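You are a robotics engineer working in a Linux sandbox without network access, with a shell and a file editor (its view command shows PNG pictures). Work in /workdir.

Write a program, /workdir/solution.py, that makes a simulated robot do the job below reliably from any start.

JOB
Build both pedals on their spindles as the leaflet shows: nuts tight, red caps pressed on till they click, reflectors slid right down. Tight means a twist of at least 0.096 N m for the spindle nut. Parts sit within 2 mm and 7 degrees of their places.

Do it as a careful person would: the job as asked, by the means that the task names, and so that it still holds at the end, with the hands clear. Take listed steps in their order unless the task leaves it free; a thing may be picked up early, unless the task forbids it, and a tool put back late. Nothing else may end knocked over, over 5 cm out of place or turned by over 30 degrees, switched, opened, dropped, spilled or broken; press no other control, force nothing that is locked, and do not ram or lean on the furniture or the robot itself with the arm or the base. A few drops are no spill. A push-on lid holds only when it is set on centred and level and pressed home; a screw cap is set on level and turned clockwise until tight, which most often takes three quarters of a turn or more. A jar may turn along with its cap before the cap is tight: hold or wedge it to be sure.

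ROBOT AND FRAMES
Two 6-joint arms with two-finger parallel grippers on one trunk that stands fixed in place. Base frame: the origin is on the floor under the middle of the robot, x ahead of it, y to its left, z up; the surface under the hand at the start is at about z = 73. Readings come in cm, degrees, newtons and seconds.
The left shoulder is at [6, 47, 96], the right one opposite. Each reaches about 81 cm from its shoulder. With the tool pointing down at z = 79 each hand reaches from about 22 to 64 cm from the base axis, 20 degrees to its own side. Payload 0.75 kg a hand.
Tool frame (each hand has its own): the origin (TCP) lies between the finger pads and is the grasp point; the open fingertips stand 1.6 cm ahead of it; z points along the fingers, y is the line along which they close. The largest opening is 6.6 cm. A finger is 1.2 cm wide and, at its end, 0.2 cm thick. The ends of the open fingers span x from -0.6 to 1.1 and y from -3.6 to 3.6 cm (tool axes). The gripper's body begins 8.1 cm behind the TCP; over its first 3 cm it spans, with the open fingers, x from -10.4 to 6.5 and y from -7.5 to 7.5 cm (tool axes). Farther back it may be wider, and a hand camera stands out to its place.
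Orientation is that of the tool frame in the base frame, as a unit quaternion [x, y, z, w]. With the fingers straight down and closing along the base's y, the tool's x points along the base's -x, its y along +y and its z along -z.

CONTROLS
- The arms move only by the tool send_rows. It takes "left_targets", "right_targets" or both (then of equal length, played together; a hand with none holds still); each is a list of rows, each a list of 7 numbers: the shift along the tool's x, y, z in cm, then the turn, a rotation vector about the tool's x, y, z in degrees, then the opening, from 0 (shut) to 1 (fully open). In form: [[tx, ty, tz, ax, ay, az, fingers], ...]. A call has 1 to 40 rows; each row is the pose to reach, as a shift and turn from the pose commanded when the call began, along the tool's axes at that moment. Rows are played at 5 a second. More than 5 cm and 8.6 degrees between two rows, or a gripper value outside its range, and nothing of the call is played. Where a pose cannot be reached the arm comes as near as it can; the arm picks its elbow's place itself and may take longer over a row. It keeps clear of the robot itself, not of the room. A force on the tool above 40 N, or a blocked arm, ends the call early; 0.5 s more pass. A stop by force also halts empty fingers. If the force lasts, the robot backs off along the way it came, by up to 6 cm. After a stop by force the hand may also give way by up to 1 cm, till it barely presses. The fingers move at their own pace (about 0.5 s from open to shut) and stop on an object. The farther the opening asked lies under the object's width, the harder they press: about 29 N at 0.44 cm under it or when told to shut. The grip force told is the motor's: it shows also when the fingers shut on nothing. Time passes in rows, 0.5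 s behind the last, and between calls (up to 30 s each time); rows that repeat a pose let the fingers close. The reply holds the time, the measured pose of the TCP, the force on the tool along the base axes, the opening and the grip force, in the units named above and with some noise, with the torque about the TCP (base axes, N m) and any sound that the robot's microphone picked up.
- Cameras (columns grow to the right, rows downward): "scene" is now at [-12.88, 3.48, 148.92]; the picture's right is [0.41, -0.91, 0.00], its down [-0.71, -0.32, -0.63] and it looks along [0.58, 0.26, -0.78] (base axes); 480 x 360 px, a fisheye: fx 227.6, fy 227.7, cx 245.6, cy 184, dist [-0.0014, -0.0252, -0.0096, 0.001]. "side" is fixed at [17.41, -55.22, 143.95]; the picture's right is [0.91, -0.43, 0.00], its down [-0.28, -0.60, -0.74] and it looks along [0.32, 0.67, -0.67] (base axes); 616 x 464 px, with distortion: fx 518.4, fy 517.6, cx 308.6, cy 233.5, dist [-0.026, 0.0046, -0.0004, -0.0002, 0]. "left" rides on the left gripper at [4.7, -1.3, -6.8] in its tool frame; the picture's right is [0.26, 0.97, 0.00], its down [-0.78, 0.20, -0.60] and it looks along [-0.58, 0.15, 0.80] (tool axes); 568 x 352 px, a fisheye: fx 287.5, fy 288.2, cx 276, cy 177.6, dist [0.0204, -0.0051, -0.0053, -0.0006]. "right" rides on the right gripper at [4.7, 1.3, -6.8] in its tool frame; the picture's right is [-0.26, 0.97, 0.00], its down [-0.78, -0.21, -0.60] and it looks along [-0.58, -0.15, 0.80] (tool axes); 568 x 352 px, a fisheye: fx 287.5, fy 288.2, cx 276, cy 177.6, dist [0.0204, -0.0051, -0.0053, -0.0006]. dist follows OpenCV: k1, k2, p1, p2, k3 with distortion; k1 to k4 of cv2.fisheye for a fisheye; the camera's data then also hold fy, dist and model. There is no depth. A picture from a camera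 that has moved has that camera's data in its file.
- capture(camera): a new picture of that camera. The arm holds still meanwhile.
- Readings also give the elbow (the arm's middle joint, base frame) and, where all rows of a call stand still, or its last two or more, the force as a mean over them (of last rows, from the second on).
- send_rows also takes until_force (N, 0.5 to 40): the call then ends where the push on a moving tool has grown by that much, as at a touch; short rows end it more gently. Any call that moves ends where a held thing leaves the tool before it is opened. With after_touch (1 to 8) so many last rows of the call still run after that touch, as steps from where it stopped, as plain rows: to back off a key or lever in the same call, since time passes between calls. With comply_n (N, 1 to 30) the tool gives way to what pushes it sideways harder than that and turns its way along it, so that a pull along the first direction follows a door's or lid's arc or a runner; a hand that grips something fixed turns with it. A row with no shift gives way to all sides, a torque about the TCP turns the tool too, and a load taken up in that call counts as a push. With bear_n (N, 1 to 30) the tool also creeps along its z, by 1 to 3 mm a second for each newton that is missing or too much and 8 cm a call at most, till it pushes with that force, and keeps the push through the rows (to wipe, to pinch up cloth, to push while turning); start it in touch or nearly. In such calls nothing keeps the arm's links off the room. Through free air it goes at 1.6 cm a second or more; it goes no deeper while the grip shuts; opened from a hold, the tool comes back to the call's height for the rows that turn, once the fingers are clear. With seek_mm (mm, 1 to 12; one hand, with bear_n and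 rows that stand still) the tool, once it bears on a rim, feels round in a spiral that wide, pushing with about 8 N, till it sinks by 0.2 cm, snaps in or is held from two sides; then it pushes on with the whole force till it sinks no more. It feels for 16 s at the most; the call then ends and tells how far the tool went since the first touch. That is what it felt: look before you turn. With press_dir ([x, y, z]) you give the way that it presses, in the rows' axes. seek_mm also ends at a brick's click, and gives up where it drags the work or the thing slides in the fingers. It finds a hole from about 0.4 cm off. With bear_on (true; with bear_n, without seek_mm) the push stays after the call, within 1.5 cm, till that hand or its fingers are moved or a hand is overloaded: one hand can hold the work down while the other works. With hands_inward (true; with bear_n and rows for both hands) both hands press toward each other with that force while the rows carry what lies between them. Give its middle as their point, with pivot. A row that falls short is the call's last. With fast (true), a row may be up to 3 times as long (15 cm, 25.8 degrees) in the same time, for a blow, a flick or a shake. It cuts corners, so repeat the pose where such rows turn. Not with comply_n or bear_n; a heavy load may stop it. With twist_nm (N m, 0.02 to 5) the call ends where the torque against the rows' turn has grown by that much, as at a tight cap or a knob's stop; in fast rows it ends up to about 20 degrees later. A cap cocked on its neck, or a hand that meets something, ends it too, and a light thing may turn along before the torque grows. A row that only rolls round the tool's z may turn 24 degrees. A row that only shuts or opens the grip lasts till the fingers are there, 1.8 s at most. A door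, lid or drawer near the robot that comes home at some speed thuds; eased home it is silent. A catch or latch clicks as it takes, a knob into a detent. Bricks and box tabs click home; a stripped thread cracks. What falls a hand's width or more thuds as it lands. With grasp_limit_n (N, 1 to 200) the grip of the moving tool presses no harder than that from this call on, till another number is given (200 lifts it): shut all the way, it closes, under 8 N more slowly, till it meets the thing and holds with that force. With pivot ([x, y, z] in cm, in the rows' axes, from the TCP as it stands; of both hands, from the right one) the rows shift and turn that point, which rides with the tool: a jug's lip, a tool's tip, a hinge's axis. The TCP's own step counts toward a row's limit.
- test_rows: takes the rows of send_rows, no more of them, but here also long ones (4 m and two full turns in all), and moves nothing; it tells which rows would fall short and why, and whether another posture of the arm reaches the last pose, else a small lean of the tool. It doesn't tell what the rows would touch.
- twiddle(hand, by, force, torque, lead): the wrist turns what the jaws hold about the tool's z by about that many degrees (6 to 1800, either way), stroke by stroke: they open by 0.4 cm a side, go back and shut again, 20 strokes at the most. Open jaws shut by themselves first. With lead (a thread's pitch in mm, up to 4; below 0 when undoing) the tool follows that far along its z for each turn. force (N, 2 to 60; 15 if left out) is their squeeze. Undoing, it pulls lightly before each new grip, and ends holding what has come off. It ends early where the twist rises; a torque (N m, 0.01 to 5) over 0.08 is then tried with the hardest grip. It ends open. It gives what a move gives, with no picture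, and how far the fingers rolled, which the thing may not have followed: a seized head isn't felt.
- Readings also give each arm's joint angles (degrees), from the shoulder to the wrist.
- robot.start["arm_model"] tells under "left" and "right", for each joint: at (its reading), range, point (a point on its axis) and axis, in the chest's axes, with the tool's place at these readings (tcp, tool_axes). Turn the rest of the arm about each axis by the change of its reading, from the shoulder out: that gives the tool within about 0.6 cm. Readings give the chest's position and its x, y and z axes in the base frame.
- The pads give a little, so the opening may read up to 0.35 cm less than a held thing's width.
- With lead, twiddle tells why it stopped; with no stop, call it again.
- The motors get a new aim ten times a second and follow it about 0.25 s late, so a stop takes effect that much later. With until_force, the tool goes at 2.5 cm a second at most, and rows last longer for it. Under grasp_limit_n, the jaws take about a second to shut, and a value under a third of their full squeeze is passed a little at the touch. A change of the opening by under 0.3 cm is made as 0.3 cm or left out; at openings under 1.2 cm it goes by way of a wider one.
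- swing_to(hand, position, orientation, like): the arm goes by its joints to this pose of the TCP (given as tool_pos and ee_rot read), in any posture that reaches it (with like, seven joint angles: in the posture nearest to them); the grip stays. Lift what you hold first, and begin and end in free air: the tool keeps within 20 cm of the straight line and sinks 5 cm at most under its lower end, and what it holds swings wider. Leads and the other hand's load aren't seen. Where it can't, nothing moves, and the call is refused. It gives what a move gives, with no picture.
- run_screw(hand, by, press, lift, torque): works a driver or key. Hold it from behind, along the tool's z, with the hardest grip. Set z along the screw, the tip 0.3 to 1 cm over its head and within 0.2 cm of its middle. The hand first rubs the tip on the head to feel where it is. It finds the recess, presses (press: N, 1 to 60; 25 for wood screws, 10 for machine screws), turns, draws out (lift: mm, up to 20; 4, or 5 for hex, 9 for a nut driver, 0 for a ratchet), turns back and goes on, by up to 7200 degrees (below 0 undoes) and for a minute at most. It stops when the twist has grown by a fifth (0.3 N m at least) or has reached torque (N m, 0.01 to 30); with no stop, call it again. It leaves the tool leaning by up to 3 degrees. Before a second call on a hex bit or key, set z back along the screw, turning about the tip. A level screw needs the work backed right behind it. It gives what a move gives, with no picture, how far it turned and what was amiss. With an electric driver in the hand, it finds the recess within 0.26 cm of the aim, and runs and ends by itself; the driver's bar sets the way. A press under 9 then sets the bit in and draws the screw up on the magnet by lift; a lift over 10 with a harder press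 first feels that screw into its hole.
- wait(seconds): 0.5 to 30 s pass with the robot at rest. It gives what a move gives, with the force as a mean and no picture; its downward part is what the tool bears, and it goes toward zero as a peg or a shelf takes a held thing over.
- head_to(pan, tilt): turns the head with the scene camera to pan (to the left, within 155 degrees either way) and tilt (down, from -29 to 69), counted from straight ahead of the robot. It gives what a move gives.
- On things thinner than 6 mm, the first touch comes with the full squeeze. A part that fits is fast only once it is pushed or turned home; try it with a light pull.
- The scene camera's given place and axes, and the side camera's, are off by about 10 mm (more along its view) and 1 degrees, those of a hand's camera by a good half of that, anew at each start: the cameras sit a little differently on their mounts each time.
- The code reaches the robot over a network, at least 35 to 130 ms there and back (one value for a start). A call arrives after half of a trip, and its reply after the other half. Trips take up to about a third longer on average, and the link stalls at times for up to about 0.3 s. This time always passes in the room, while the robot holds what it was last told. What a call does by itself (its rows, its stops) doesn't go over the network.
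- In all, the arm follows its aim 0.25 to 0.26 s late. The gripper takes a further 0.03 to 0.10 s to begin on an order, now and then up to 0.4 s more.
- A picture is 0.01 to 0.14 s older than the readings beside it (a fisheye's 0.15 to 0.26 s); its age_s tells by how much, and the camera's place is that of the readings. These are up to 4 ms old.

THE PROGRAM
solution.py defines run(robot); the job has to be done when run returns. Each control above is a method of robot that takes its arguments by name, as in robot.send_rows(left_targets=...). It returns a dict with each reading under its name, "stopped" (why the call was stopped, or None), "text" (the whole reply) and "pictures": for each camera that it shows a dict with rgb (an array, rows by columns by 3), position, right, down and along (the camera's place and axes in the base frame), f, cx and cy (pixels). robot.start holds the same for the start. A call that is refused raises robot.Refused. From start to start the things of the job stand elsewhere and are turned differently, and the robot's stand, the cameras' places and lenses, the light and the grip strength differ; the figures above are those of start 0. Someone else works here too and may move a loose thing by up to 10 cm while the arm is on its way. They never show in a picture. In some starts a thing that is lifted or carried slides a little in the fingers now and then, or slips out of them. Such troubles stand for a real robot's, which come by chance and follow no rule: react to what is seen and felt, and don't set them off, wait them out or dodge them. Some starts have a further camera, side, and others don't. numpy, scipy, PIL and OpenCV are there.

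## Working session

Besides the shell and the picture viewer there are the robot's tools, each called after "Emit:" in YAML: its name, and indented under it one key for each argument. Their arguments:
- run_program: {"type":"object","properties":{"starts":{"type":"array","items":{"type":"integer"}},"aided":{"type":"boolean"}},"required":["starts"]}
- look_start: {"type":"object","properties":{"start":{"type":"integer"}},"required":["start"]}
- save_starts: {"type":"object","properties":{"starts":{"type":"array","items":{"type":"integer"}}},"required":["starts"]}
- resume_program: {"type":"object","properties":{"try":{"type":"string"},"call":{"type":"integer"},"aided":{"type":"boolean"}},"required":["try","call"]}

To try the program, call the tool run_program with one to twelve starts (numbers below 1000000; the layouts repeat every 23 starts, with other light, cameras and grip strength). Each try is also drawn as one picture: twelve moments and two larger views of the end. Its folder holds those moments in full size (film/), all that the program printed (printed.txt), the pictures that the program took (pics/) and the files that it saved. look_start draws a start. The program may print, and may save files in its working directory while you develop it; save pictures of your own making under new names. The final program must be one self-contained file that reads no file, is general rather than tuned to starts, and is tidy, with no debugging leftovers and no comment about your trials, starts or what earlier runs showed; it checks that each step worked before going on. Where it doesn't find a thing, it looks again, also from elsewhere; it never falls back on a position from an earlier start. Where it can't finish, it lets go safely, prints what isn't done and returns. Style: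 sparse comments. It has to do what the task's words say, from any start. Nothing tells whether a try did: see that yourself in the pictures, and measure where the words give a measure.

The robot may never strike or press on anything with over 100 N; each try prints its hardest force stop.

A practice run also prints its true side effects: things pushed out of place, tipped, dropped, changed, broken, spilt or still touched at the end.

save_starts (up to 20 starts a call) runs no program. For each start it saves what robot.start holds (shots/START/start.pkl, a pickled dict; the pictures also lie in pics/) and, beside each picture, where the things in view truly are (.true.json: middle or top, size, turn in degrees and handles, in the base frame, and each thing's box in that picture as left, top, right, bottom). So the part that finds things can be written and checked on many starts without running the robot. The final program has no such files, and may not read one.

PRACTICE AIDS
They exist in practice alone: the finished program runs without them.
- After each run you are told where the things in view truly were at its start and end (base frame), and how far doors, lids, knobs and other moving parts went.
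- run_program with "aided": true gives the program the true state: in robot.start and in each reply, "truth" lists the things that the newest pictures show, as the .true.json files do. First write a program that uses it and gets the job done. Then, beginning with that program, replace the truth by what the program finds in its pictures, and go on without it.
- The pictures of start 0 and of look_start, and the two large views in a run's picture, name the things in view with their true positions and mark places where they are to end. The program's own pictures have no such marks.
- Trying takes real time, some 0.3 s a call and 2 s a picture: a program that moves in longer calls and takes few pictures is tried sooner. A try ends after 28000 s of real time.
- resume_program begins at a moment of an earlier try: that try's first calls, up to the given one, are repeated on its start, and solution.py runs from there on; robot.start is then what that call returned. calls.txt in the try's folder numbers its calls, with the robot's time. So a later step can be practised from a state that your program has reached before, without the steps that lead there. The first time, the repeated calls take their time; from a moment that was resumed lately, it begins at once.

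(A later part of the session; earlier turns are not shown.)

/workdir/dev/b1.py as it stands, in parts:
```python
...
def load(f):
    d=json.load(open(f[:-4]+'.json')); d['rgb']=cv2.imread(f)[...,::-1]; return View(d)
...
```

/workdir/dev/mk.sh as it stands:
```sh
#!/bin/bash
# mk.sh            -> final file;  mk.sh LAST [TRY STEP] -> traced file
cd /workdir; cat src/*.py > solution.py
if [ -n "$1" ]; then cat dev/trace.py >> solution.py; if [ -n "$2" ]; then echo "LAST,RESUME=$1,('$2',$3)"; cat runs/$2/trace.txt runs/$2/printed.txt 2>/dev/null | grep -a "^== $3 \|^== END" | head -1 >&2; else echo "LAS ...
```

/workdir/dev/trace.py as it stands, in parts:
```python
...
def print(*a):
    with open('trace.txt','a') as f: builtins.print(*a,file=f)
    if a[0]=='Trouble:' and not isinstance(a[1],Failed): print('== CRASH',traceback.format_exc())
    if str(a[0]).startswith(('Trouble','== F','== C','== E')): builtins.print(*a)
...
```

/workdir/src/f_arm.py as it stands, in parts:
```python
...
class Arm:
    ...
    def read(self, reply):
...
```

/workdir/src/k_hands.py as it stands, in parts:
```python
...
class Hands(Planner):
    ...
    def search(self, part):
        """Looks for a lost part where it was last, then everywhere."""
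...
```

```bash
cd /workdir; for d in runs/066*; do echo $d; sed -n '/pushing back/,$p' $d/trace.txt | grep -a 'stage\|Trouble\|==\|leave\|check' | cut -c1-170 | awk '{ if ($2!="stage" || NR%2==0) print }' | head -42; done
```

```text
runs/066_start15
== 5 pushing back call 426 cpu 20
449     stage [-0.51  0.28 -0.32] [-0.53  0.12 -0.16] 0.45 0.62 [-12.7  11.3   7.1] [-13.   -9.2   6.2]
451     stage [-0.61  0.35 -0.63] [-0.7   0.15 -0.34] 0.16 0.45 [-12.7  13.3   6.2] [-10.   -5.1   3.7]
453     stage [-0.56  0.37 -0.63] [-0.7   0.13 -0.31] 0.16 0.49 [-14.9  12.7   3.8] [-13.1  -7.1   7. ]
455     stage [-0.56  0.38 -0.65] [-0.65  0.17 -0.37] 0.15 0.43 [-14.7  12.2   5.1] [-11.6  -5.4   3.1]
== FAULT ride up right 18
482   leave_holder (array([-6.65,  2.39,  0.  , -0.01, -0.  , -1.6 ]), [([51.9, -3.1, 79.6], -92.0)])
Trouble: a hand has caught or slipped while pushing the holder
505     stage [-0.46  0.31 -0.45] [-0.56  0.09 -0.21] 0.35 0.61 [-17.1  15.8   7.3] [-13.5  -7.3   5.2]
507     stage [-0.45  0.4  -0.59] [-0.72  0.2  -0.39] 0.21 0.44 [-15.   12.5   3.2] [-14.1  -5.2   3.6]
509     stage [-0.45  0.46 -0.62] [-0.78  0.25 -0.49] 0.20 0.35 [-16.   12.7   6.1] [-12.8  -5.3   4.8]
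511     stage [-0.27  0.44 -0.63] [-0.64  0.23 -0.51] 0.20 0.34 [-17.4  14.5   5.6] [-14.   -4.6   3.9]
517     stage [-0.24  0.3  -0.62] [-0.34  0.12 -0.51] 0.19 0.34 [-17.5  14.6   4.6] [-9.3 -3.   1. ]
548   leave_holder (array([-0.03,  0.14,  0.  , -0.12, -0.03, -1.16]), [([58.5, -5.4, 79.6], -91.0)])
== 6 check call 548 cpu 24
Trouble: a pedal has turned on its spindle
Trouble: a pedal has turned on its spindle
Trouble: a pedal has turned on its spindle
Trouble: a pedal has turned on its spindle
Trouble: a pedal has turned on its spindle
Trouble: a pedal has turned on its spindle
Trouble: a pedal has turned on its spindle
== FAILED check 
runs/066_start306
== 5 pushing back call 383 cpu 17
407     stage [-0.43  0.14 -0.35] [-0.42 -0.12 -0.25] 0.43 0.53 [-11.3  11.1   2.2] [-11.7  -9.8   5.9]
== FAULT ride up left 4
409     stage [ 0.03 -0.02  1.15] [-0.88 -0.05 -0.6 ] 1.93 0.18 [-6.8  5.9  1.9] [-16.3 -12.1   4.6]
435   leave_holder (array([-13.58,   0.52,  -0.  ,   0.01,  -0.01,   1.54]), [([44.9, 0.1, 79.6], -89.0)])
Trouble: a hand has caught or slipped while pushing the holder
463     stage [-0.84  0.16 -0.45] [-0.72 -0.14 -0.28] 0.33 0.50 [-13.5  11.5   4.6] [-12.   -8.1   3.5]
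465     stage [-0.85  0.11 -0.56] [-0.78 -0.25 -0.58] 0.23 0.21 [-13.8   9.    3. ] [-13.8 -10.7   6.6]
467     stage [-0.88  0.15 -0.57] [-0.86 -0.21 -0.57] 0.23 0.23 [-17.3  11.2   5.3] [-11.7  -8.9   5.1]
469     stage [-0.77  0.1  -0.58] [-0.8  -0.22 -0.57] 0.23 0.24 [-16.7  10.5   5.8] [-14.1 -10.3   5.1]
471     stage [-0.71  0.08 -0.58] [-0.76 -0.23 -0.58] 0.23 0.24 [-16.4  11.5   6. ] [-13.8 -10.1   4.5]
473     stage [-0.65  0.11 -0.56] [-0.72 -0.21 -0.6 ] 0.27 0.23 [-16.1   9.7   5.8] [-16.   -9.4   5. ]
475     stage [-0.66  0.11 -0.59] [-0.72 -0.21 -0.58] 0.24 0.25 [-18.5  11.6   4.9] [-15.9  -8.9   4.1]
481     stage [-0.54  0.02 -0.5 ] [-0.56 -0.21 -0.55] 0.32 0.28 [-17.   11.2   4.7] [-17.9 -11.4   5.4]
510   leave_holder (array([-0.03, -0.05, -0.  ,  0.01, -0.05,  0.42]), [([58.4, -0.5, 79.6], -90.0)])
== 6 check call 510 cpu 21
Trouble: a pedal has turned on its spindle
Trouble: a pedal has turned on its spindle
Trouble: a pedal has turned on its spindle
Trouble: a pedal has turned on its spindle
Trouble: a pedal has turned on its spindle
Trouble: a pedal has turned on its spindle
Trouble: a pedal has turned on its spindle
== FAILED check 
runs/066_start312
== 5 pushing back call 373 cpu 17
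398     stage [-0.4  -0.02 -0.08] [-0.49 -0.31 -0.21] 0.69 0.57 [-12.2   6.6   5.9] [-12.8  -9.9   6.4]
400     stage [-0.69 -0.01 -0.34] [-0.64 -0.33 -0.58] 0.44 0.21 [-10.1   5.7   3.8] [-13.  -10.4   4.7]
402     stage [-0.63 -0.04 -0.44] [-0.62 -0.34 -0.58] 0.36 0.21 [-11.2   7.1   3.1] [-13.5 -12.6   3.4]
404     stage [-0.7  -0.01 -0.34] [-0.68 -0.34 -0.55] 0.46 0.25 [-13.3   7.9   3.4] [-14.7 -11.6   6. ]
== FAULT ride up right 18
434   leave_holder (array([-6.93, -2.31, -0.  ,  0.02, -0.06, -1.61]), [([51.6, 2.3, 79.6], -92.0)])
Trouble: a hand has caught or slipped while pushing the holder
460     stage [-0.39  0.04 -0.22] [-0.39 -0.21 -0.12] 0.58 0.67 [-14.8   9.4   8.9] [-15.8 -12.6   6.8]
462     stage [-0.51 -0.09 -0.48] [-0.48 -0.31 -0.47] 0.33 0.33 [-11.6   7.2   2.3] [-15.8 -13.    6.3]
464     stage [-0.64 -0.14 -0.47] [-0.5  -0.37 -0.48] 0.35 0.33 [-13.7   7.4   4.3] [-17.4 -14.4   6.5]
466     stage [-0.66 -0.12 -0.47] [-0.42 -0.3  -0.44] 0.36 0.38 [-12.4   4.4   1.8] [-17.5 -13.9   6.7]
472     stage [-0.39 -0.04 -0.46] [-0.18 -0.26 -0.42] 0.37 0.40 [-13.4   6.7   3.6] [-7.8 -6.7  2.2]
503   leave_holder (array([-0.1 , -0.15,  0.01,  0.05, -0.09,  0.6 ]), [([58.4, 4.4, 79.6], -90.0)])
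== 6 check call 503 cpu 21
Trouble: a pedal has turned on its spindle
Trouble: a pedal has turned on its spindle
Trouble: a pedal has turned on its spindle
Trouble: a pedal has turned on its spindle
Trouble: a pedal has turned on its spindle
Trouble: a pedal has turned on its spindle
Trouble: a pedal has turned on its spindle
== FAILED check 
runs/066_start9
== 5 pushing back call 369 cpu 18
391     stage [-0.45 -0.04 -0.14] [-0.49 -0.29 -0.34] 0.64 0.43 [-8.9  6.9  6.4] [-15.2 -13.    6.2]
393     stage [-0.75 -0.13 -0.37] [-0.71 -0.43 -0.61] 0.41 0.18 [-12.7   7.6   3.5] [-13.1 -11.7   5.7]
395     stage [-0.78 -0.11 -0.47] [-0.6  -0.39 -0.61] 0.32 0.18 [-12.5   7.8   9.4] [-14.7 -13.1   5.5]
397     stage [-0.77 -0.09 -0.47] [-0.53 -0.42 -0.6 ] 0.33 0.20 [-11.3   5.5   4.7] [-15.9 -14.1   5.9]
== FAULT ride up right 18
426   leave_holder (array([-6.71, -2.42,  0.  ,  0.03, -0.02, -1.09]), [([51.8, 2.0, 79.6], -91.0)])
Trouble: a hand has caught or slipped while pushing the holder
450     stage [-0.41 -0.   -0.25] [-0.5  -0.28 -0.41] 0.57 0.41 [-15.2   9.2   5.8] [-16.  -13.5   7. ]
452     stage [-0.57 -0.06 -0.39] [-0.5  -0.38 -0.55] 0.43 0.28 [-12.2   6.    3.7] [-16.4 -14.1   7.2]
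454     stage [-0.64 -0.14 -0.45] [-0.52 -0.45 -0.56] 0.38 0.27 [-13.1   5.2   4.6] [-16. -14.   7.]
456     stage [-0.61 -0.16 -0.5 ] [-0.39 -0.43 -0.56] 0.34 0.29 [-11.9   6.    4.6] [-18.  -14.2   6.4]
462     stage [-0.38 -0.05 -0.45] [-0.18 -0.38 -0.47] 0.39 0.37 [-11.5   4.2   2.7] [-17.6 -14.6   5.9]
491   leave_holder (array([ 0.02, -0.08,  0.01,  0.05, -0.01,  0.82]), [([58.4, 4.4, 79.6], -89.0)])
== 6 check call 491 cpu 22
Trouble: a pedal has turned on its spindle
Trouble: a pedal has turned on its spindle
Trouble: a pedal has turned on its spindle
Trouble: a pedal has turned on its spindle
Trouble: a pedal has turned on its spindle
Trouble: a pedal has turned on its spindle
Trouble: a pedal has turned on its spindle
== FAILED check 
```

```bash
cd /workdir/dev; ./mk.sh; python - <<'E'
import pickle,glob,re
for d in sorted(glob.glob('/workdir/runs/066*')):
    t=open(d+'/trace.txt',errors='ignore').read(); n0=int(re.search(r'pushing back call (\d+)',t)[1]); _,R,_=pickle.load(open(d+'/log.pkl','rb'))
    last={}; out=[]
    for n,name,r in R:
        if n>=n0-12 and r.get('truth'):
            H=[x for x in r['truth'] if x['name']=='pedal holder']; B=[x for x in r['truth'] if x['name']=='pedal body']
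            for b in B:
                k='L' if b['centre'][1]>(H[0]['centre'][1] if H else 0) else 'R'; y=round((b['yaw']+180)%180-90)
                if abs(last.get(k,99)-y)>1: out.append('%d%s:%s%+d@%.0f'%(n,name[:2],k,y,b['centre'][0])); last[k]=y
    print(d[-8:],n0,' '.join(out)); print('    stages',[int(x) for x in re.findall(r'(\d+) +stage',t)], re.findall(r'(\d+) +leave_holder',t)[1:])
E
```

```text
_start15 426 414ca:L+2@44 414ca:R-59@45 422se:R+2@45 451se:R+0@47 453se:L+4@48 454se:R-2@49 456se:L+6@51 456se:R-4@51 458se:R-6@52 507se:R-8@54 509se:L+8@56 511se:L+10@58 512se:R-10@58
    stages [449, 450, 451, 452, 453, 454, 455, 456, 458, 505, 506, 507, 508, 509, 510, 511, 512, 517, 518] ['482', '548']
start306 383 371se:L+1@45 371se:R+39@44 379se:R+0@45 409se:L-6@45 467se:R-2@50 469se:L-4@52 469se:R-4@52 472se:R-6@55 473se:L-2@56 474se:R-8@57 481se:L+0@58
    stages [407, 409, 462, 463, 464, 465, 466, 467, 468, 469, 470, 471, 472, 473, 474, 475, 480, 481, 482] ['435', '510']
start312 373 361se:L-2@45 361se:R+28@44 369se:R-3@44 400se:L+0@47 401se:R-5@47 403se:L+2@50 404se:R-7@50 405se:L+4@52 407se:R+12@51 409se:R+14@51 464se:L+6@55 464se:R+12@55 466se:L+8@57
    stages [398, 399, 400, 401, 402, 403, 404, 405, 407, 460, 461, 462, 463, 464, 465, 466, 467, 472, 473] ['434', '503']
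6_start9 369 357se:L+0@45 357se:R+28@44 365se:R-1@45 394se:L+2@47 394se:R-3@47 397se:L+4@50 397se:R-5@50 400se:R+9@52 453se:L+6@55 455se:L+8@56 456se:R+7@58
    stages [391, 392, 393, 394, 395, 396, 397, 398, 400, 450, 451, 452, 453, 454, 455, 456, 457, 462, 463] ['426', '491']
```

```bash
cd /workdir; cp solution.py old/final_067.py; awk 'length>120' solution.py | head; wc solution.py; python -c "import ast;ast.parse(open('solution.py').read())"; grep -n "open(\|trace\|truth\|imwrite" solution.py | head -20; ls
```

```text
  2165  13531 106790 solution.py
259:        self.traced, self.lines = self.top != STUFF["none"], lines or [r for r, _ in rings]
323:        self.outlines = [s.outline() if s.traced else np.zeros((0, 7)) for s in shapes]
334:        rows = [np.vstack([o, s.flanks(eye)]) if s.traced else o for s, o in zip(self.shapes, self.outlines)]
1127:        return np.sqrt(np.trace(self.cover[thing.slot, thing.slot][:3, :3]))
dev
old
pics
runs
shots
solution.py
src
start0
```

```bash
cd /workdir; ls -la --time-style=full-iso runs | tail -40; nproc
```

```text
drwxr-xr-x   4 agent agent 4096 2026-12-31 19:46:39.094219985 +0000 058_start110
drwxr-xr-x   4 agent agent 4096 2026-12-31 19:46:58.222220684 +0000 058_start111
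drwxr-xr-x   4 agent agent 4096 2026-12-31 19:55:46.890240006 +0000 058_start207
drwxr-xr-x   4 agent agent 4096 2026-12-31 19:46:58.650220699 +0000 058_start222
drwxr-xr-x   4 agent agent 4096 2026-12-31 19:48:46.334224635 +0000 058_start252
drwxr-xr-x   4 agent agent 4096 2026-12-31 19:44:16.022214756 +0000 058_start257
drwxr-xr-x   4 agent agent 4096 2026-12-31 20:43:36.534344889 +0000 059_start207
drwxr-xr-x   4 agent agent 4096 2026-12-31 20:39:42.410336332 +0000 059_start217
drwxr-xr-x   4 agent agent 4096 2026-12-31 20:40:47.330338705 +0000 059_start218
drwxr-xr-x   4 agent agent 4096 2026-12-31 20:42:43.682342958 +0000 059_start224
drwxr-xr-x   4 agent agent 4096 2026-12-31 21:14:04.086411685 +0000 060_start300
drwxr-xr-x   4 agent agent 4096 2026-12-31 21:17:19.794418838 +0000 060_start301
drwxr-xr-x   4 agent agent 4096 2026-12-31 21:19:12.234422947 +0000 060_start302
drwxr-xr-x   4 agent agent 4096 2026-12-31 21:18:03.042420419 +0000 060_start303
drwxr-xr-x   4 agent agent 4096 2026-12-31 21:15:08.626414044 +0000 060_start304
drwxr-xr-x   4 agent agent 4096 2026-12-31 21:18:03.030420418 +0000 060_start305
drwxr-xr-x   4 agent agent 4096 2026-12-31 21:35:43.750459187 +0000 061_start306
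drwxr-xr-x   4 agent agent 4096 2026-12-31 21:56:45.214505292 +0000 061_start307
drwxr-xr-x   4 agent agent 4096 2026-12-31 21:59:41.578511738 +0000 061_start308
drwxr-xr-x   4 agent agent 4096 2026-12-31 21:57:11.810506264 +0000 061_start309
drwxr-xr-x   4 agent agent 4096 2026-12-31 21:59:59.566512395 +0000 061_start310
drwxr-xr-x   4 agent agent 4096 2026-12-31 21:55:00.674501471 +0000 061_start311
drwxr-xr-x   4 agent agent 4096 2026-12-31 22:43:36.686608049 +0000 062_start306
drwxr-xr-x   3 agent agent 4096 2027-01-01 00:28:33.074838177 +0000 063_start306
drwxr-xr-x   4 agent agent 4096 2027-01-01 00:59:33.522906175 +0000 064_start12
drwxr-xr-x   4 agent agent 4096 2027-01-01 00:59:35.838906260 +0000 064_start16
drwxr-xr-x   4 agent agent 4096 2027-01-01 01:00:51.006909007 +0000 064_start19
drwxr-xr-x   4 agent agent 4096 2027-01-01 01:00:42.202908685 +0000 064_start2
drwxr-xr-x   4 agent agent 4096 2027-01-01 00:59:16.018905535 +0000 064_start306
drwxr-xr-x   4 agent agent 4096 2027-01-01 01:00:17.098907768 +0000 064_start9
drwxr-xr-x   4 agent agent 4096 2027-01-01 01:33:00.862979542 +0000 065_start312
drwxr-xr-x   4 agent agent 4096 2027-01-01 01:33:49.126981306 +0000 065_start313
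drwxr-xr-x   4 agent agent 4096 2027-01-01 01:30:55.058974944 +0000 065_start314
drwxr-xr-x   4 agent agent 4096 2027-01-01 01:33:12.154979954 +0000 065_start315
drwxr-xr-x   4 agent agent 4096 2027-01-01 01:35:28.118984924 +0000 065_start316
drwxr-xr-x   4 agent agent 4096 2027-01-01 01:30:30.810974057 +0000 065_start317
drwxr-xr-x   4 agent agent 4096 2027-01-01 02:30:54.383106496 +0000 066_start15
drwxr-xr-x   4 agent agent 4096 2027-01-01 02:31:42.803108266 +0000 066_start306
drwxr-xr-x   4 agent agent 4096 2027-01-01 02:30:03.055104620 +0000 066_start312
drwxr-xr-x   4 agent agent 4096 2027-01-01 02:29:12.599102776 +0000 066_start9
2
```

Emit:
run_program:
  starts: [318,319,320,321,322,323]

```text
start 318: the program ran to its end; ended at 2162 s after 1394 calls; force stops 0; side effects: none; picture: runs/067_start318/film.png
truly, at the start (base frame, cm): pedal body middle [68.6, 23.2, 77.7], turned -113.0 degrees; pedal bearing middle [55.5, 21.0, 75.3], turned -90.0 degrees; amber reflector middle [54.5, 29.0, 77.0], turned -90.0 degrees; amber reflector middle [54.5, 34.5, 77.0], turned -90.0 degrees; pedal body middle [62.8, -17.7, 77.7], turned -19.0 degrees; pedal bearing middle [55.5, -12.0, 75.3], turned -90.0 degrees; amber reflector middle [54.5, -20.0, 77.0], turned -90.0 degrees; amber reflector middle [54.5, -25.5, 77.0], turned -90.0 degrees; spindle nut middle [35.7, 25.7, 73.4], turned -98.0 degrees; dust cap middle [35.8, 23.2, 74.1], turned -92.0 degrees; spindle nut middle [39.9, -13.5, 73.4], turned 139.0 degrees; dust cap middle [45.5, -18.2, 75.3], turned 76.0 degrees; pedal parts board middle [56.5, 4.5, 74.7], turned -90.0 degrees; pedal holder middle [58.5, 4.5, 79.6], turned -90.0 degrees; blue nipple driver middle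 [36.2, 54.0, 79.6], turned -90.0 degrees; rim plug middle [25.3, 52.6, 75.2], turned -90.0 degrees
truly, at the end (base frame, cm): pedal body middle [58.5, 10.6, 80.3], turned 90.0 degrees; pedal bearing middle [58.5, 10.6, 83.7], turned -72.0 degrees; amber reflector middle [58.5, 14.5, 80.3], turned -90.0 degrees; amber reflector middle [58.5, 6.6, 80.3], turned -90.0 degrees; pedal body middle [58.4, -1.9, 80.3], turned 89.0 degrees; pedal bearing middle [58.4, -1.8, 83.7], turned -85.0 degrees; amber reflector middle [58.3, -5.7, 80.3], turned -91.0 degrees; amber reflector middle [58.5, 2.1, 80.3], turned -91.0 degrees; spindle nut middle [58.6, 10.6, 84.4], turned 134.0 degrees; dust cap middle [58.5, 10.6, 84.3], turned 135.0 degrees; dust cap middle [58.4, -1.9, 84.3], turned -95.0 degrees; blue nipple driver middle [36.2, 54.0, 79.6], turned -90.0 degrees; rim plug middle [21.7, 52.6, 75.2], turned -90.0 degrees; driver holder middle [36.0, 54.0, 75.3], turned -90.0 degrees; plug rack middle [23.5, 58.0, 74.1], turned -90.0 degrees
Both pedals are built.

start 319: the program ran to its end; ended at 1882 s after 1294 calls; force stops 0; side effects: none; picture: runs/067_start319/film.png
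truly, at the start (base frame, cm): pedal body middle [68.8, 17.3, 77.7], turned -88.0 degrees; pedal bearing middle [55.5, 21.0, 75.3], turned -90.0 degrees; amber reflector middle [54.5, 29.0, 77.0], turned -90.0 degrees; amber reflector middle [54.5, 34.5, 77.0], turned -90.0 degrees; pedal body middle [67.3, -11.8, 77.7], turned -96.0 degrees; pedal bearing middle [55.5, -12.0, 75.3], turned -90.0 degrees; amber reflector middle [54.5, -20.0, 77.0], turned -90.0 degrees; amber reflector middle [54.5, -25.5, 77.0], turned -90.0 degrees; spindle nut middle [40.2, 22.5, 73.9], turned -146.0 degrees; dust cap middle [44.5, 24.4, 75.3], turned 79.0 degrees; spindle nut middle [31.5, -7.3, 73.4], turned -35.0 degrees; dust cap middle [45.5, -18.4, 75.3], turned 127.0 degrees; pedal parts board middle [56.5, 4.5, 74.7], turned -90.0 degrees; pedal holder middle [58.5, 4.5, 79.6], turned -90.0 degrees; blue nipple driver middle [36.2, 54.0, 79.6], turned -90.0 degrees; rim plug middle [25.3, 52.6, 75.2], turned -90.0 degrees
truly, at the end (base frame, cm): pedal body middle [58.3, 10.5, 80.3], turned -89.0 degrees; pedal bearing middle [58.3, 10.5, 83.7], turned -106.0 degrees; amber reflector middle [58.2, 14.3, 80.3], turned -89.0 degrees; amber reflector middle [58.3, 6.5, 80.3], turned -89.0 degrees; pedal body middle [58.5, -1.9, 80.3], turned 93.0 degrees; pedal bearing middle [58.5, -2.0, 83.7], turned -83.0 degrees; amber reflector middle [58.7, -5.8, 80.3], turned -87.0 degrees; amber reflector middle [58.2, 1.9, 80.3], turned -87.0 degrees; spindle nut middle [58.3, 10.5, 84.4], turned 46.0 degrees; dust cap middle [58.3, 10.5, 84.3], turned -101.0 degrees; spindle nut middle [58.5, -1.9, 84.4], turned 133.0 degrees; dust cap middle [58.5, -1.9, 84.3], turned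 -77.0 degrees; blue nipple driver middle [36.2, 54.0, 79.6], turned -90.0 degrees; rim plug middle [25.3, 52.6, 75.2], turned -90.0 degrees; rim plug middle [21.7, 52.6, 75.2], turned -90.0 degrees; driver holder middle [36.0, 54.0, 75.3], turned -90.0 degrees
Both pedals are built.

start 320: the program ran to its end; ended at 1901 s after 1299 calls; force stops 0; side effects: none; picture: runs/067_start320/film.png
truly, at the start (base frame, cm): pedal body middle [65.5, 10.5, 77.7], turned -147.0 degrees; pedal bearing middle [55.5, 11.0, 75.3], turned -90.0 degrees; amber reflector middle [54.5, 19.0, 77.0], turned -90.0 degrees; amber reflector middle [54.5, 24.5, 77.0], turned -90.0 degrees; pedal body middle [62.3, -27.4, 77.7], turned -67.0 degrees; pedal bearing middle [55.5, -22.0, 75.3], turned -90.0 degrees; amber reflector middle [54.5, -30.0, 77.0], turned -90.0 degrees; amber reflector middle [54.5, -35.5, 77.0], turned -90.0 degrees; spindle nut middle [48.5, 4.9, 74.6], turned 19.0 degrees; dust cap middle [42.2, 9.1, 75.3], turned -104.0 degrees; spindle nut middle [48.6, -21.8, 74.6], turned -69.0 degrees; dust cap middle [44.7, -29.4, 75.3], turned -30.0 degrees; blue nipple driver middle [36.2, 44.0, 79.6], turned -90.0 degrees; rim plug middle [25.3, 42.6, 75.2], turned -90.0 degrees; pedal parts board middle [56.5, -5.5, 74.7], turned -90.0 degrees; rim plug middle [21.7, 42.6, 75.2], turned -90.0 degrees
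truly, at the end (base frame, cm): pedal body middle [58.7, 0.9, 80.3], turned -89.0 degrees; pedal bearing middle [58.7, 0.9, 83.7], turned -103.0 degrees; amber reflector middle [58.6, 4.8, 80.3], turned -89.0 degrees; amber reflector middle [58.7, -3.0, 80.3], turned -89.0 degrees; pedal body middle [58.5, -11.4, 80.3], turned -90.0 degrees; pedal bearing middle [58.5, -11.4, 83.7], turned -72.0 degrees; amber reflector middle [58.5, -15.3, 80.3], turned -90.0 degrees; amber reflector middle [58.5, -7.5, 80.3], turned -90.0 degrees; spindle nut middle [58.7, 0.9, 84.4], turned 61.0 degrees; dust cap middle [58.7, 0.9, 84.3], turned 127.0 degrees; spindle nut middle [58.5, -11.5, 84.4], turned 164.0 degrees; dust cap middle [58.5, -11.4, 84.3], turned 149.0 degrees; blue nipple driver middle [36.2, 44.0, 79.6], turned -90.0 degrees; rim plug middle [25.3, 42.6, 75.2], turned -90.0 degrees; rim plug middle [21.7, 42.6, 75.2], turned -90.0 degrees; driver holder middle [36.0, 44.0, 75.3], turned -90.0 degrees
Both pedals are built.

start 321: the program ran to its end; ended at 1939 s after 1328 calls; force stops 0; side effects: none; picture: runs/067_start321/film.png
truly, at the start (base frame, cm): pedal body middle [67.8, 20.3, 77.7], turned -40.0 degrees; pedal bearing middle [55.5, 21.0, 75.3], turned -90.0 degrees; amber reflector middle [54.5, 29.0, 77.0], turned -90.0 degrees; amber reflector middle [54.5, 34.5, 77.0], turned -90.0 degrees; pedal body middle [63.3, -13.6, 77.7], turned -18.0 degrees; pedal bearing middle [55.5, -12.0, 75.3], turned -90.0 degrees; amber reflector middle [54.5, -20.0, 77.0], turned -90.0 degrees; amber reflector middle [54.5, -25.5, 77.0], turned -90.0 degrees; spindle nut middle [40.2, 14.8, 73.9], turned -88.0 degrees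; dust cap middle [49.2, 27.3, 75.3], turned 59.0 degrees; spindle nut middle [48.6, -12.7, 74.6], turned 141.0 degrees; dust cap middle [35.9, -18.1, 74.1], turned 163.0 degrees; blue nipple driver middle [36.2, 54.0, 79.6], turned -90.0 degrees; pedal parts board middle [56.5, 4.5, 74.7], turned -90.0 degrees; pedal holder middle [58.5, 4.5, 79.6], turned -90.0 degrees; driver holder middle [36.0, 54.0, 75.3], turned -90.0 degrees
truly, at the end (base frame, cm): pedal body middle [58.3, 10.4, 80.3], turned -88.0 degrees; pedal bearing middle [58.3, 10.4, 83.7], turned -69.0 degrees; amber reflector middle [58.2, 14.3, 80.3], turned -88.0 degrees; amber reflector middle [58.4, 6.5, 80.3], turned -88.0 degrees; pedal body middle [58.6, -2.0, 80.3], turned -87.0 degrees; pedal bearing middle [58.6, -2.0, 83.7], turned -85.0 degrees; amber reflector middle [58.8, -5.9, 80.3], turned -87.0 degrees; amber reflector middle [58.4, 1.9, 80.3], turned -87.0 degrees; spindle nut middle [58.3, 10.4, 84.4], turned -3.0 degrees; dust cap middle [58.3, 10.4, 84.3], turned -128.0 degrees; spindle nut middle [58.6, -2.0, 84.4], turned -141.0 degrees; dust cap middle [58.6, -2.0, 84.3], turned 83.0 degrees; blue nipple driver middle [36.2, 54.0, 79.6], turned -90.0 degrees; driver holder middle [36.0, 54.0, 75.3], turned -90.0 degrees; rim plug middle [25.3, 56.2, 75.2], turned -90.0 degrees; rim plug middle [25.3, 59.8, 75.2], turned -90.0 degrees
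Both pedals are built.

start 322: the program ran to its end; ended at 1996 s after 1387 calls; force stops 0; side effects: none; picture: runs/067_start322/film.png
truly, at the start (base frame, cm): pedal body middle [65.6, 16.8, 77.7], turned 28.0 degrees; pedal bearing middle [55.5, 16.0, 75.3], turned -90.0 degrees; amber reflector middle [54.5, 24.0, 77.0], turned -90.0 degrees; amber reflector middle [54.5, 29.5, 77.0], turned -90.0 degrees; pedal body middle [64.7, -15.7, 77.7], turned 19.0 degrees; pedal bearing middle [55.5, -17.0, 75.3], turned -90.0 degrees; amber reflector middle [54.5, -25.0, 77.0], turned -90.0 degrees; amber reflector middle [54.5, -30.5, 77.0], turned -90.0 degrees; spindle nut middle [42.9, 14.9, 74.6], turned 28.0 degrees; dust cap middle [36.8, 20.6, 74.1], turned -153.0 degrees; spindle nut middle [47.0, -17.0, 74.6], turned -90.0 degrees; dust cap middle [41.9, -23.9, 75.3], turned -177.0 degrees; blue nipple driver middle [36.2, 49.0, 79.6], turned -90.0 degrees; rim plug middle [25.3, 47.6, 75.2], turned -90.0 degrees; driver holder middle [36.0, 49.0, 75.3], turned -90.0 degrees; rim plug middle [21.7, 47.6, 75.2], turned -90.0 degrees
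truly, at the end (base frame, cm): pedal body middle [58.4, 5.9, 80.3], turned -90.0 degrees; pedal bearing middle [58.4, 5.9, 83.7], turned -101.0 degrees; amber reflector middle [58.4, 9.8, 80.3], turned -90.0 degrees; amber reflector middle [58.4, 2.0, 80.3], turned -90.0 degrees; pedal body middle [58.4, -6.5, 80.3], turned 90.0 degrees; pedal bearing middle [58.4, -6.5, 83.7], turned -112.0 degrees; amber reflector middle [58.4, -10.4, 80.3], turned -90.0 degrees; amber reflector middle [58.3, -2.6, 80.3], turned -90.0 degrees; spindle nut middle [58.4, 5.9, 84.4], turned 5.0 degrees; dust cap middle [58.4, 5.9, 84.3], turned -63.0 degrees; spindle nut middle [58.4, -6.5, 84.4], turned -72.0 degrees; dust cap middle [58.4, -6.5, 84.3], turned 5.0 degrees; blue nipple driver middle [36.2, 49.0, 79.6], turned -90.0 degrees; driver holder middle [36.0, 49.0, 75.3], turned -90.0 degrees; plug rack middle [23.5, 53.0, 74.1], turned -90.0 degrees; front wheel middle [35.5, 74.5, 93.0], turned -90.0 degrees
Trouble: a hand has caught or slipped while pushing the holder
Both pedals are built.

start 323: the program ran to its end; ended at 1863 s after 1293 calls; force stops 0; side effects: none; picture: runs/067_start323/film.png
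truly, at the start (base frame, cm): pedal body middle [67.1, 13.0, 77.7], turned 76.0 degrees; pedal bearing middle [55.5, 11.0, 75.3], turned -90.0 degrees; amber reflector middle [54.5, 19.0, 77.0], turned -90.0 degrees; amber reflector middle [54.5, 24.5, 77.0], turned -90.0 degrees; pedal body middle [69.0, -25.4, 77.7], turned -108.0 degrees; pedal bearing middle [55.5, -22.0, 75.3], turned -90.0 degrees; amber reflector middle [54.5, -30.0, 77.0], turned -90.0 degrees; amber reflector middle [54.5, -35.5, 77.0], turned -90.0 degrees; spindle nut middle [42.8, 1.6, 74.6], turned 107.0 degrees; dust cap middle [39.1, 14.4, 74.1], turned -82.0 degrees; spindle nut middle [47.0, -22.0, 74.6], turned -90.0 degrees; dust cap middle [43.2, -26.7, 75.3], turned -118.0 degrees; blue nipple driver middle [36.2, 44.0, 79.6], turned -90.0 degrees; rim plug middle [25.3, 42.6, 75.2], turned -90.0 degrees; driver holder middle [36.0, 44.0, 75.3], turned -90.0 degrees; pedal holder middle [58.5, -5.5, 79.6], turned -90.0 degrees
truly, at the end (base frame, cm): pedal body middle [58.3, 0.8, 80.3], turned 89.0 degrees; pedal bearing middle [58.3, 0.8, 83.7], turned -100.0 degrees; amber reflector middle [58.4, 4.7, 80.3], turned -91.0 degrees; amber reflector middle [58.2, -3.1, 80.3], turned -91.0 degrees; pedal body middle [58.4, -11.6, 80.3], turned -89.0 degrees; pedal bearing middle [58.4, -11.6, 83.7], turned -73.0 degrees; amber reflector middle [58.4, -15.5, 80.3], turned -89.0 degrees; amber reflector middle [58.3, -7.6, 80.3], turned -89.0 degrees; spindle nut middle [58.3, 0.8, 84.4], turned 146.0 degrees; dust cap middle [58.3, 0.8, 84.3], turned -152.0 degrees; spindle nut middle [58.4, -11.6, 84.4], turned -71.0 degrees; dust cap middle [58.4, -11.6, 84.3], turned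 100.0 degrees; blue nipple driver middle [36.2, 44.0, 79.6], turned -90.0 degrees; driver holder middle [36.0, 44.0, 75.3], turned -90.0 degrees; plug rack middle [23.5, 48.0, 74.1], turned -90.0 degrees; front wheel middle [35.5, 69.5, 93.0], turned -90.0 degrees
Both pedals are built.
```

```bash
cd /workdir; cmp solution.py old/final_067.py && echo same; for s in 318 319 320 321 322 323; do echo == $s; cat runs/067_start$s/printed.txt | tail -5; done
```

```text
same
== 318
Both pedals are built.
== 319
Both pedals are built.
== 320
Both pedals are built.
== 321
Both pedals are built.
== 322
Trouble: a hand has caught or slipped while pushing the holder
Both pedals are built.
== 323
Both pedals are built.
```

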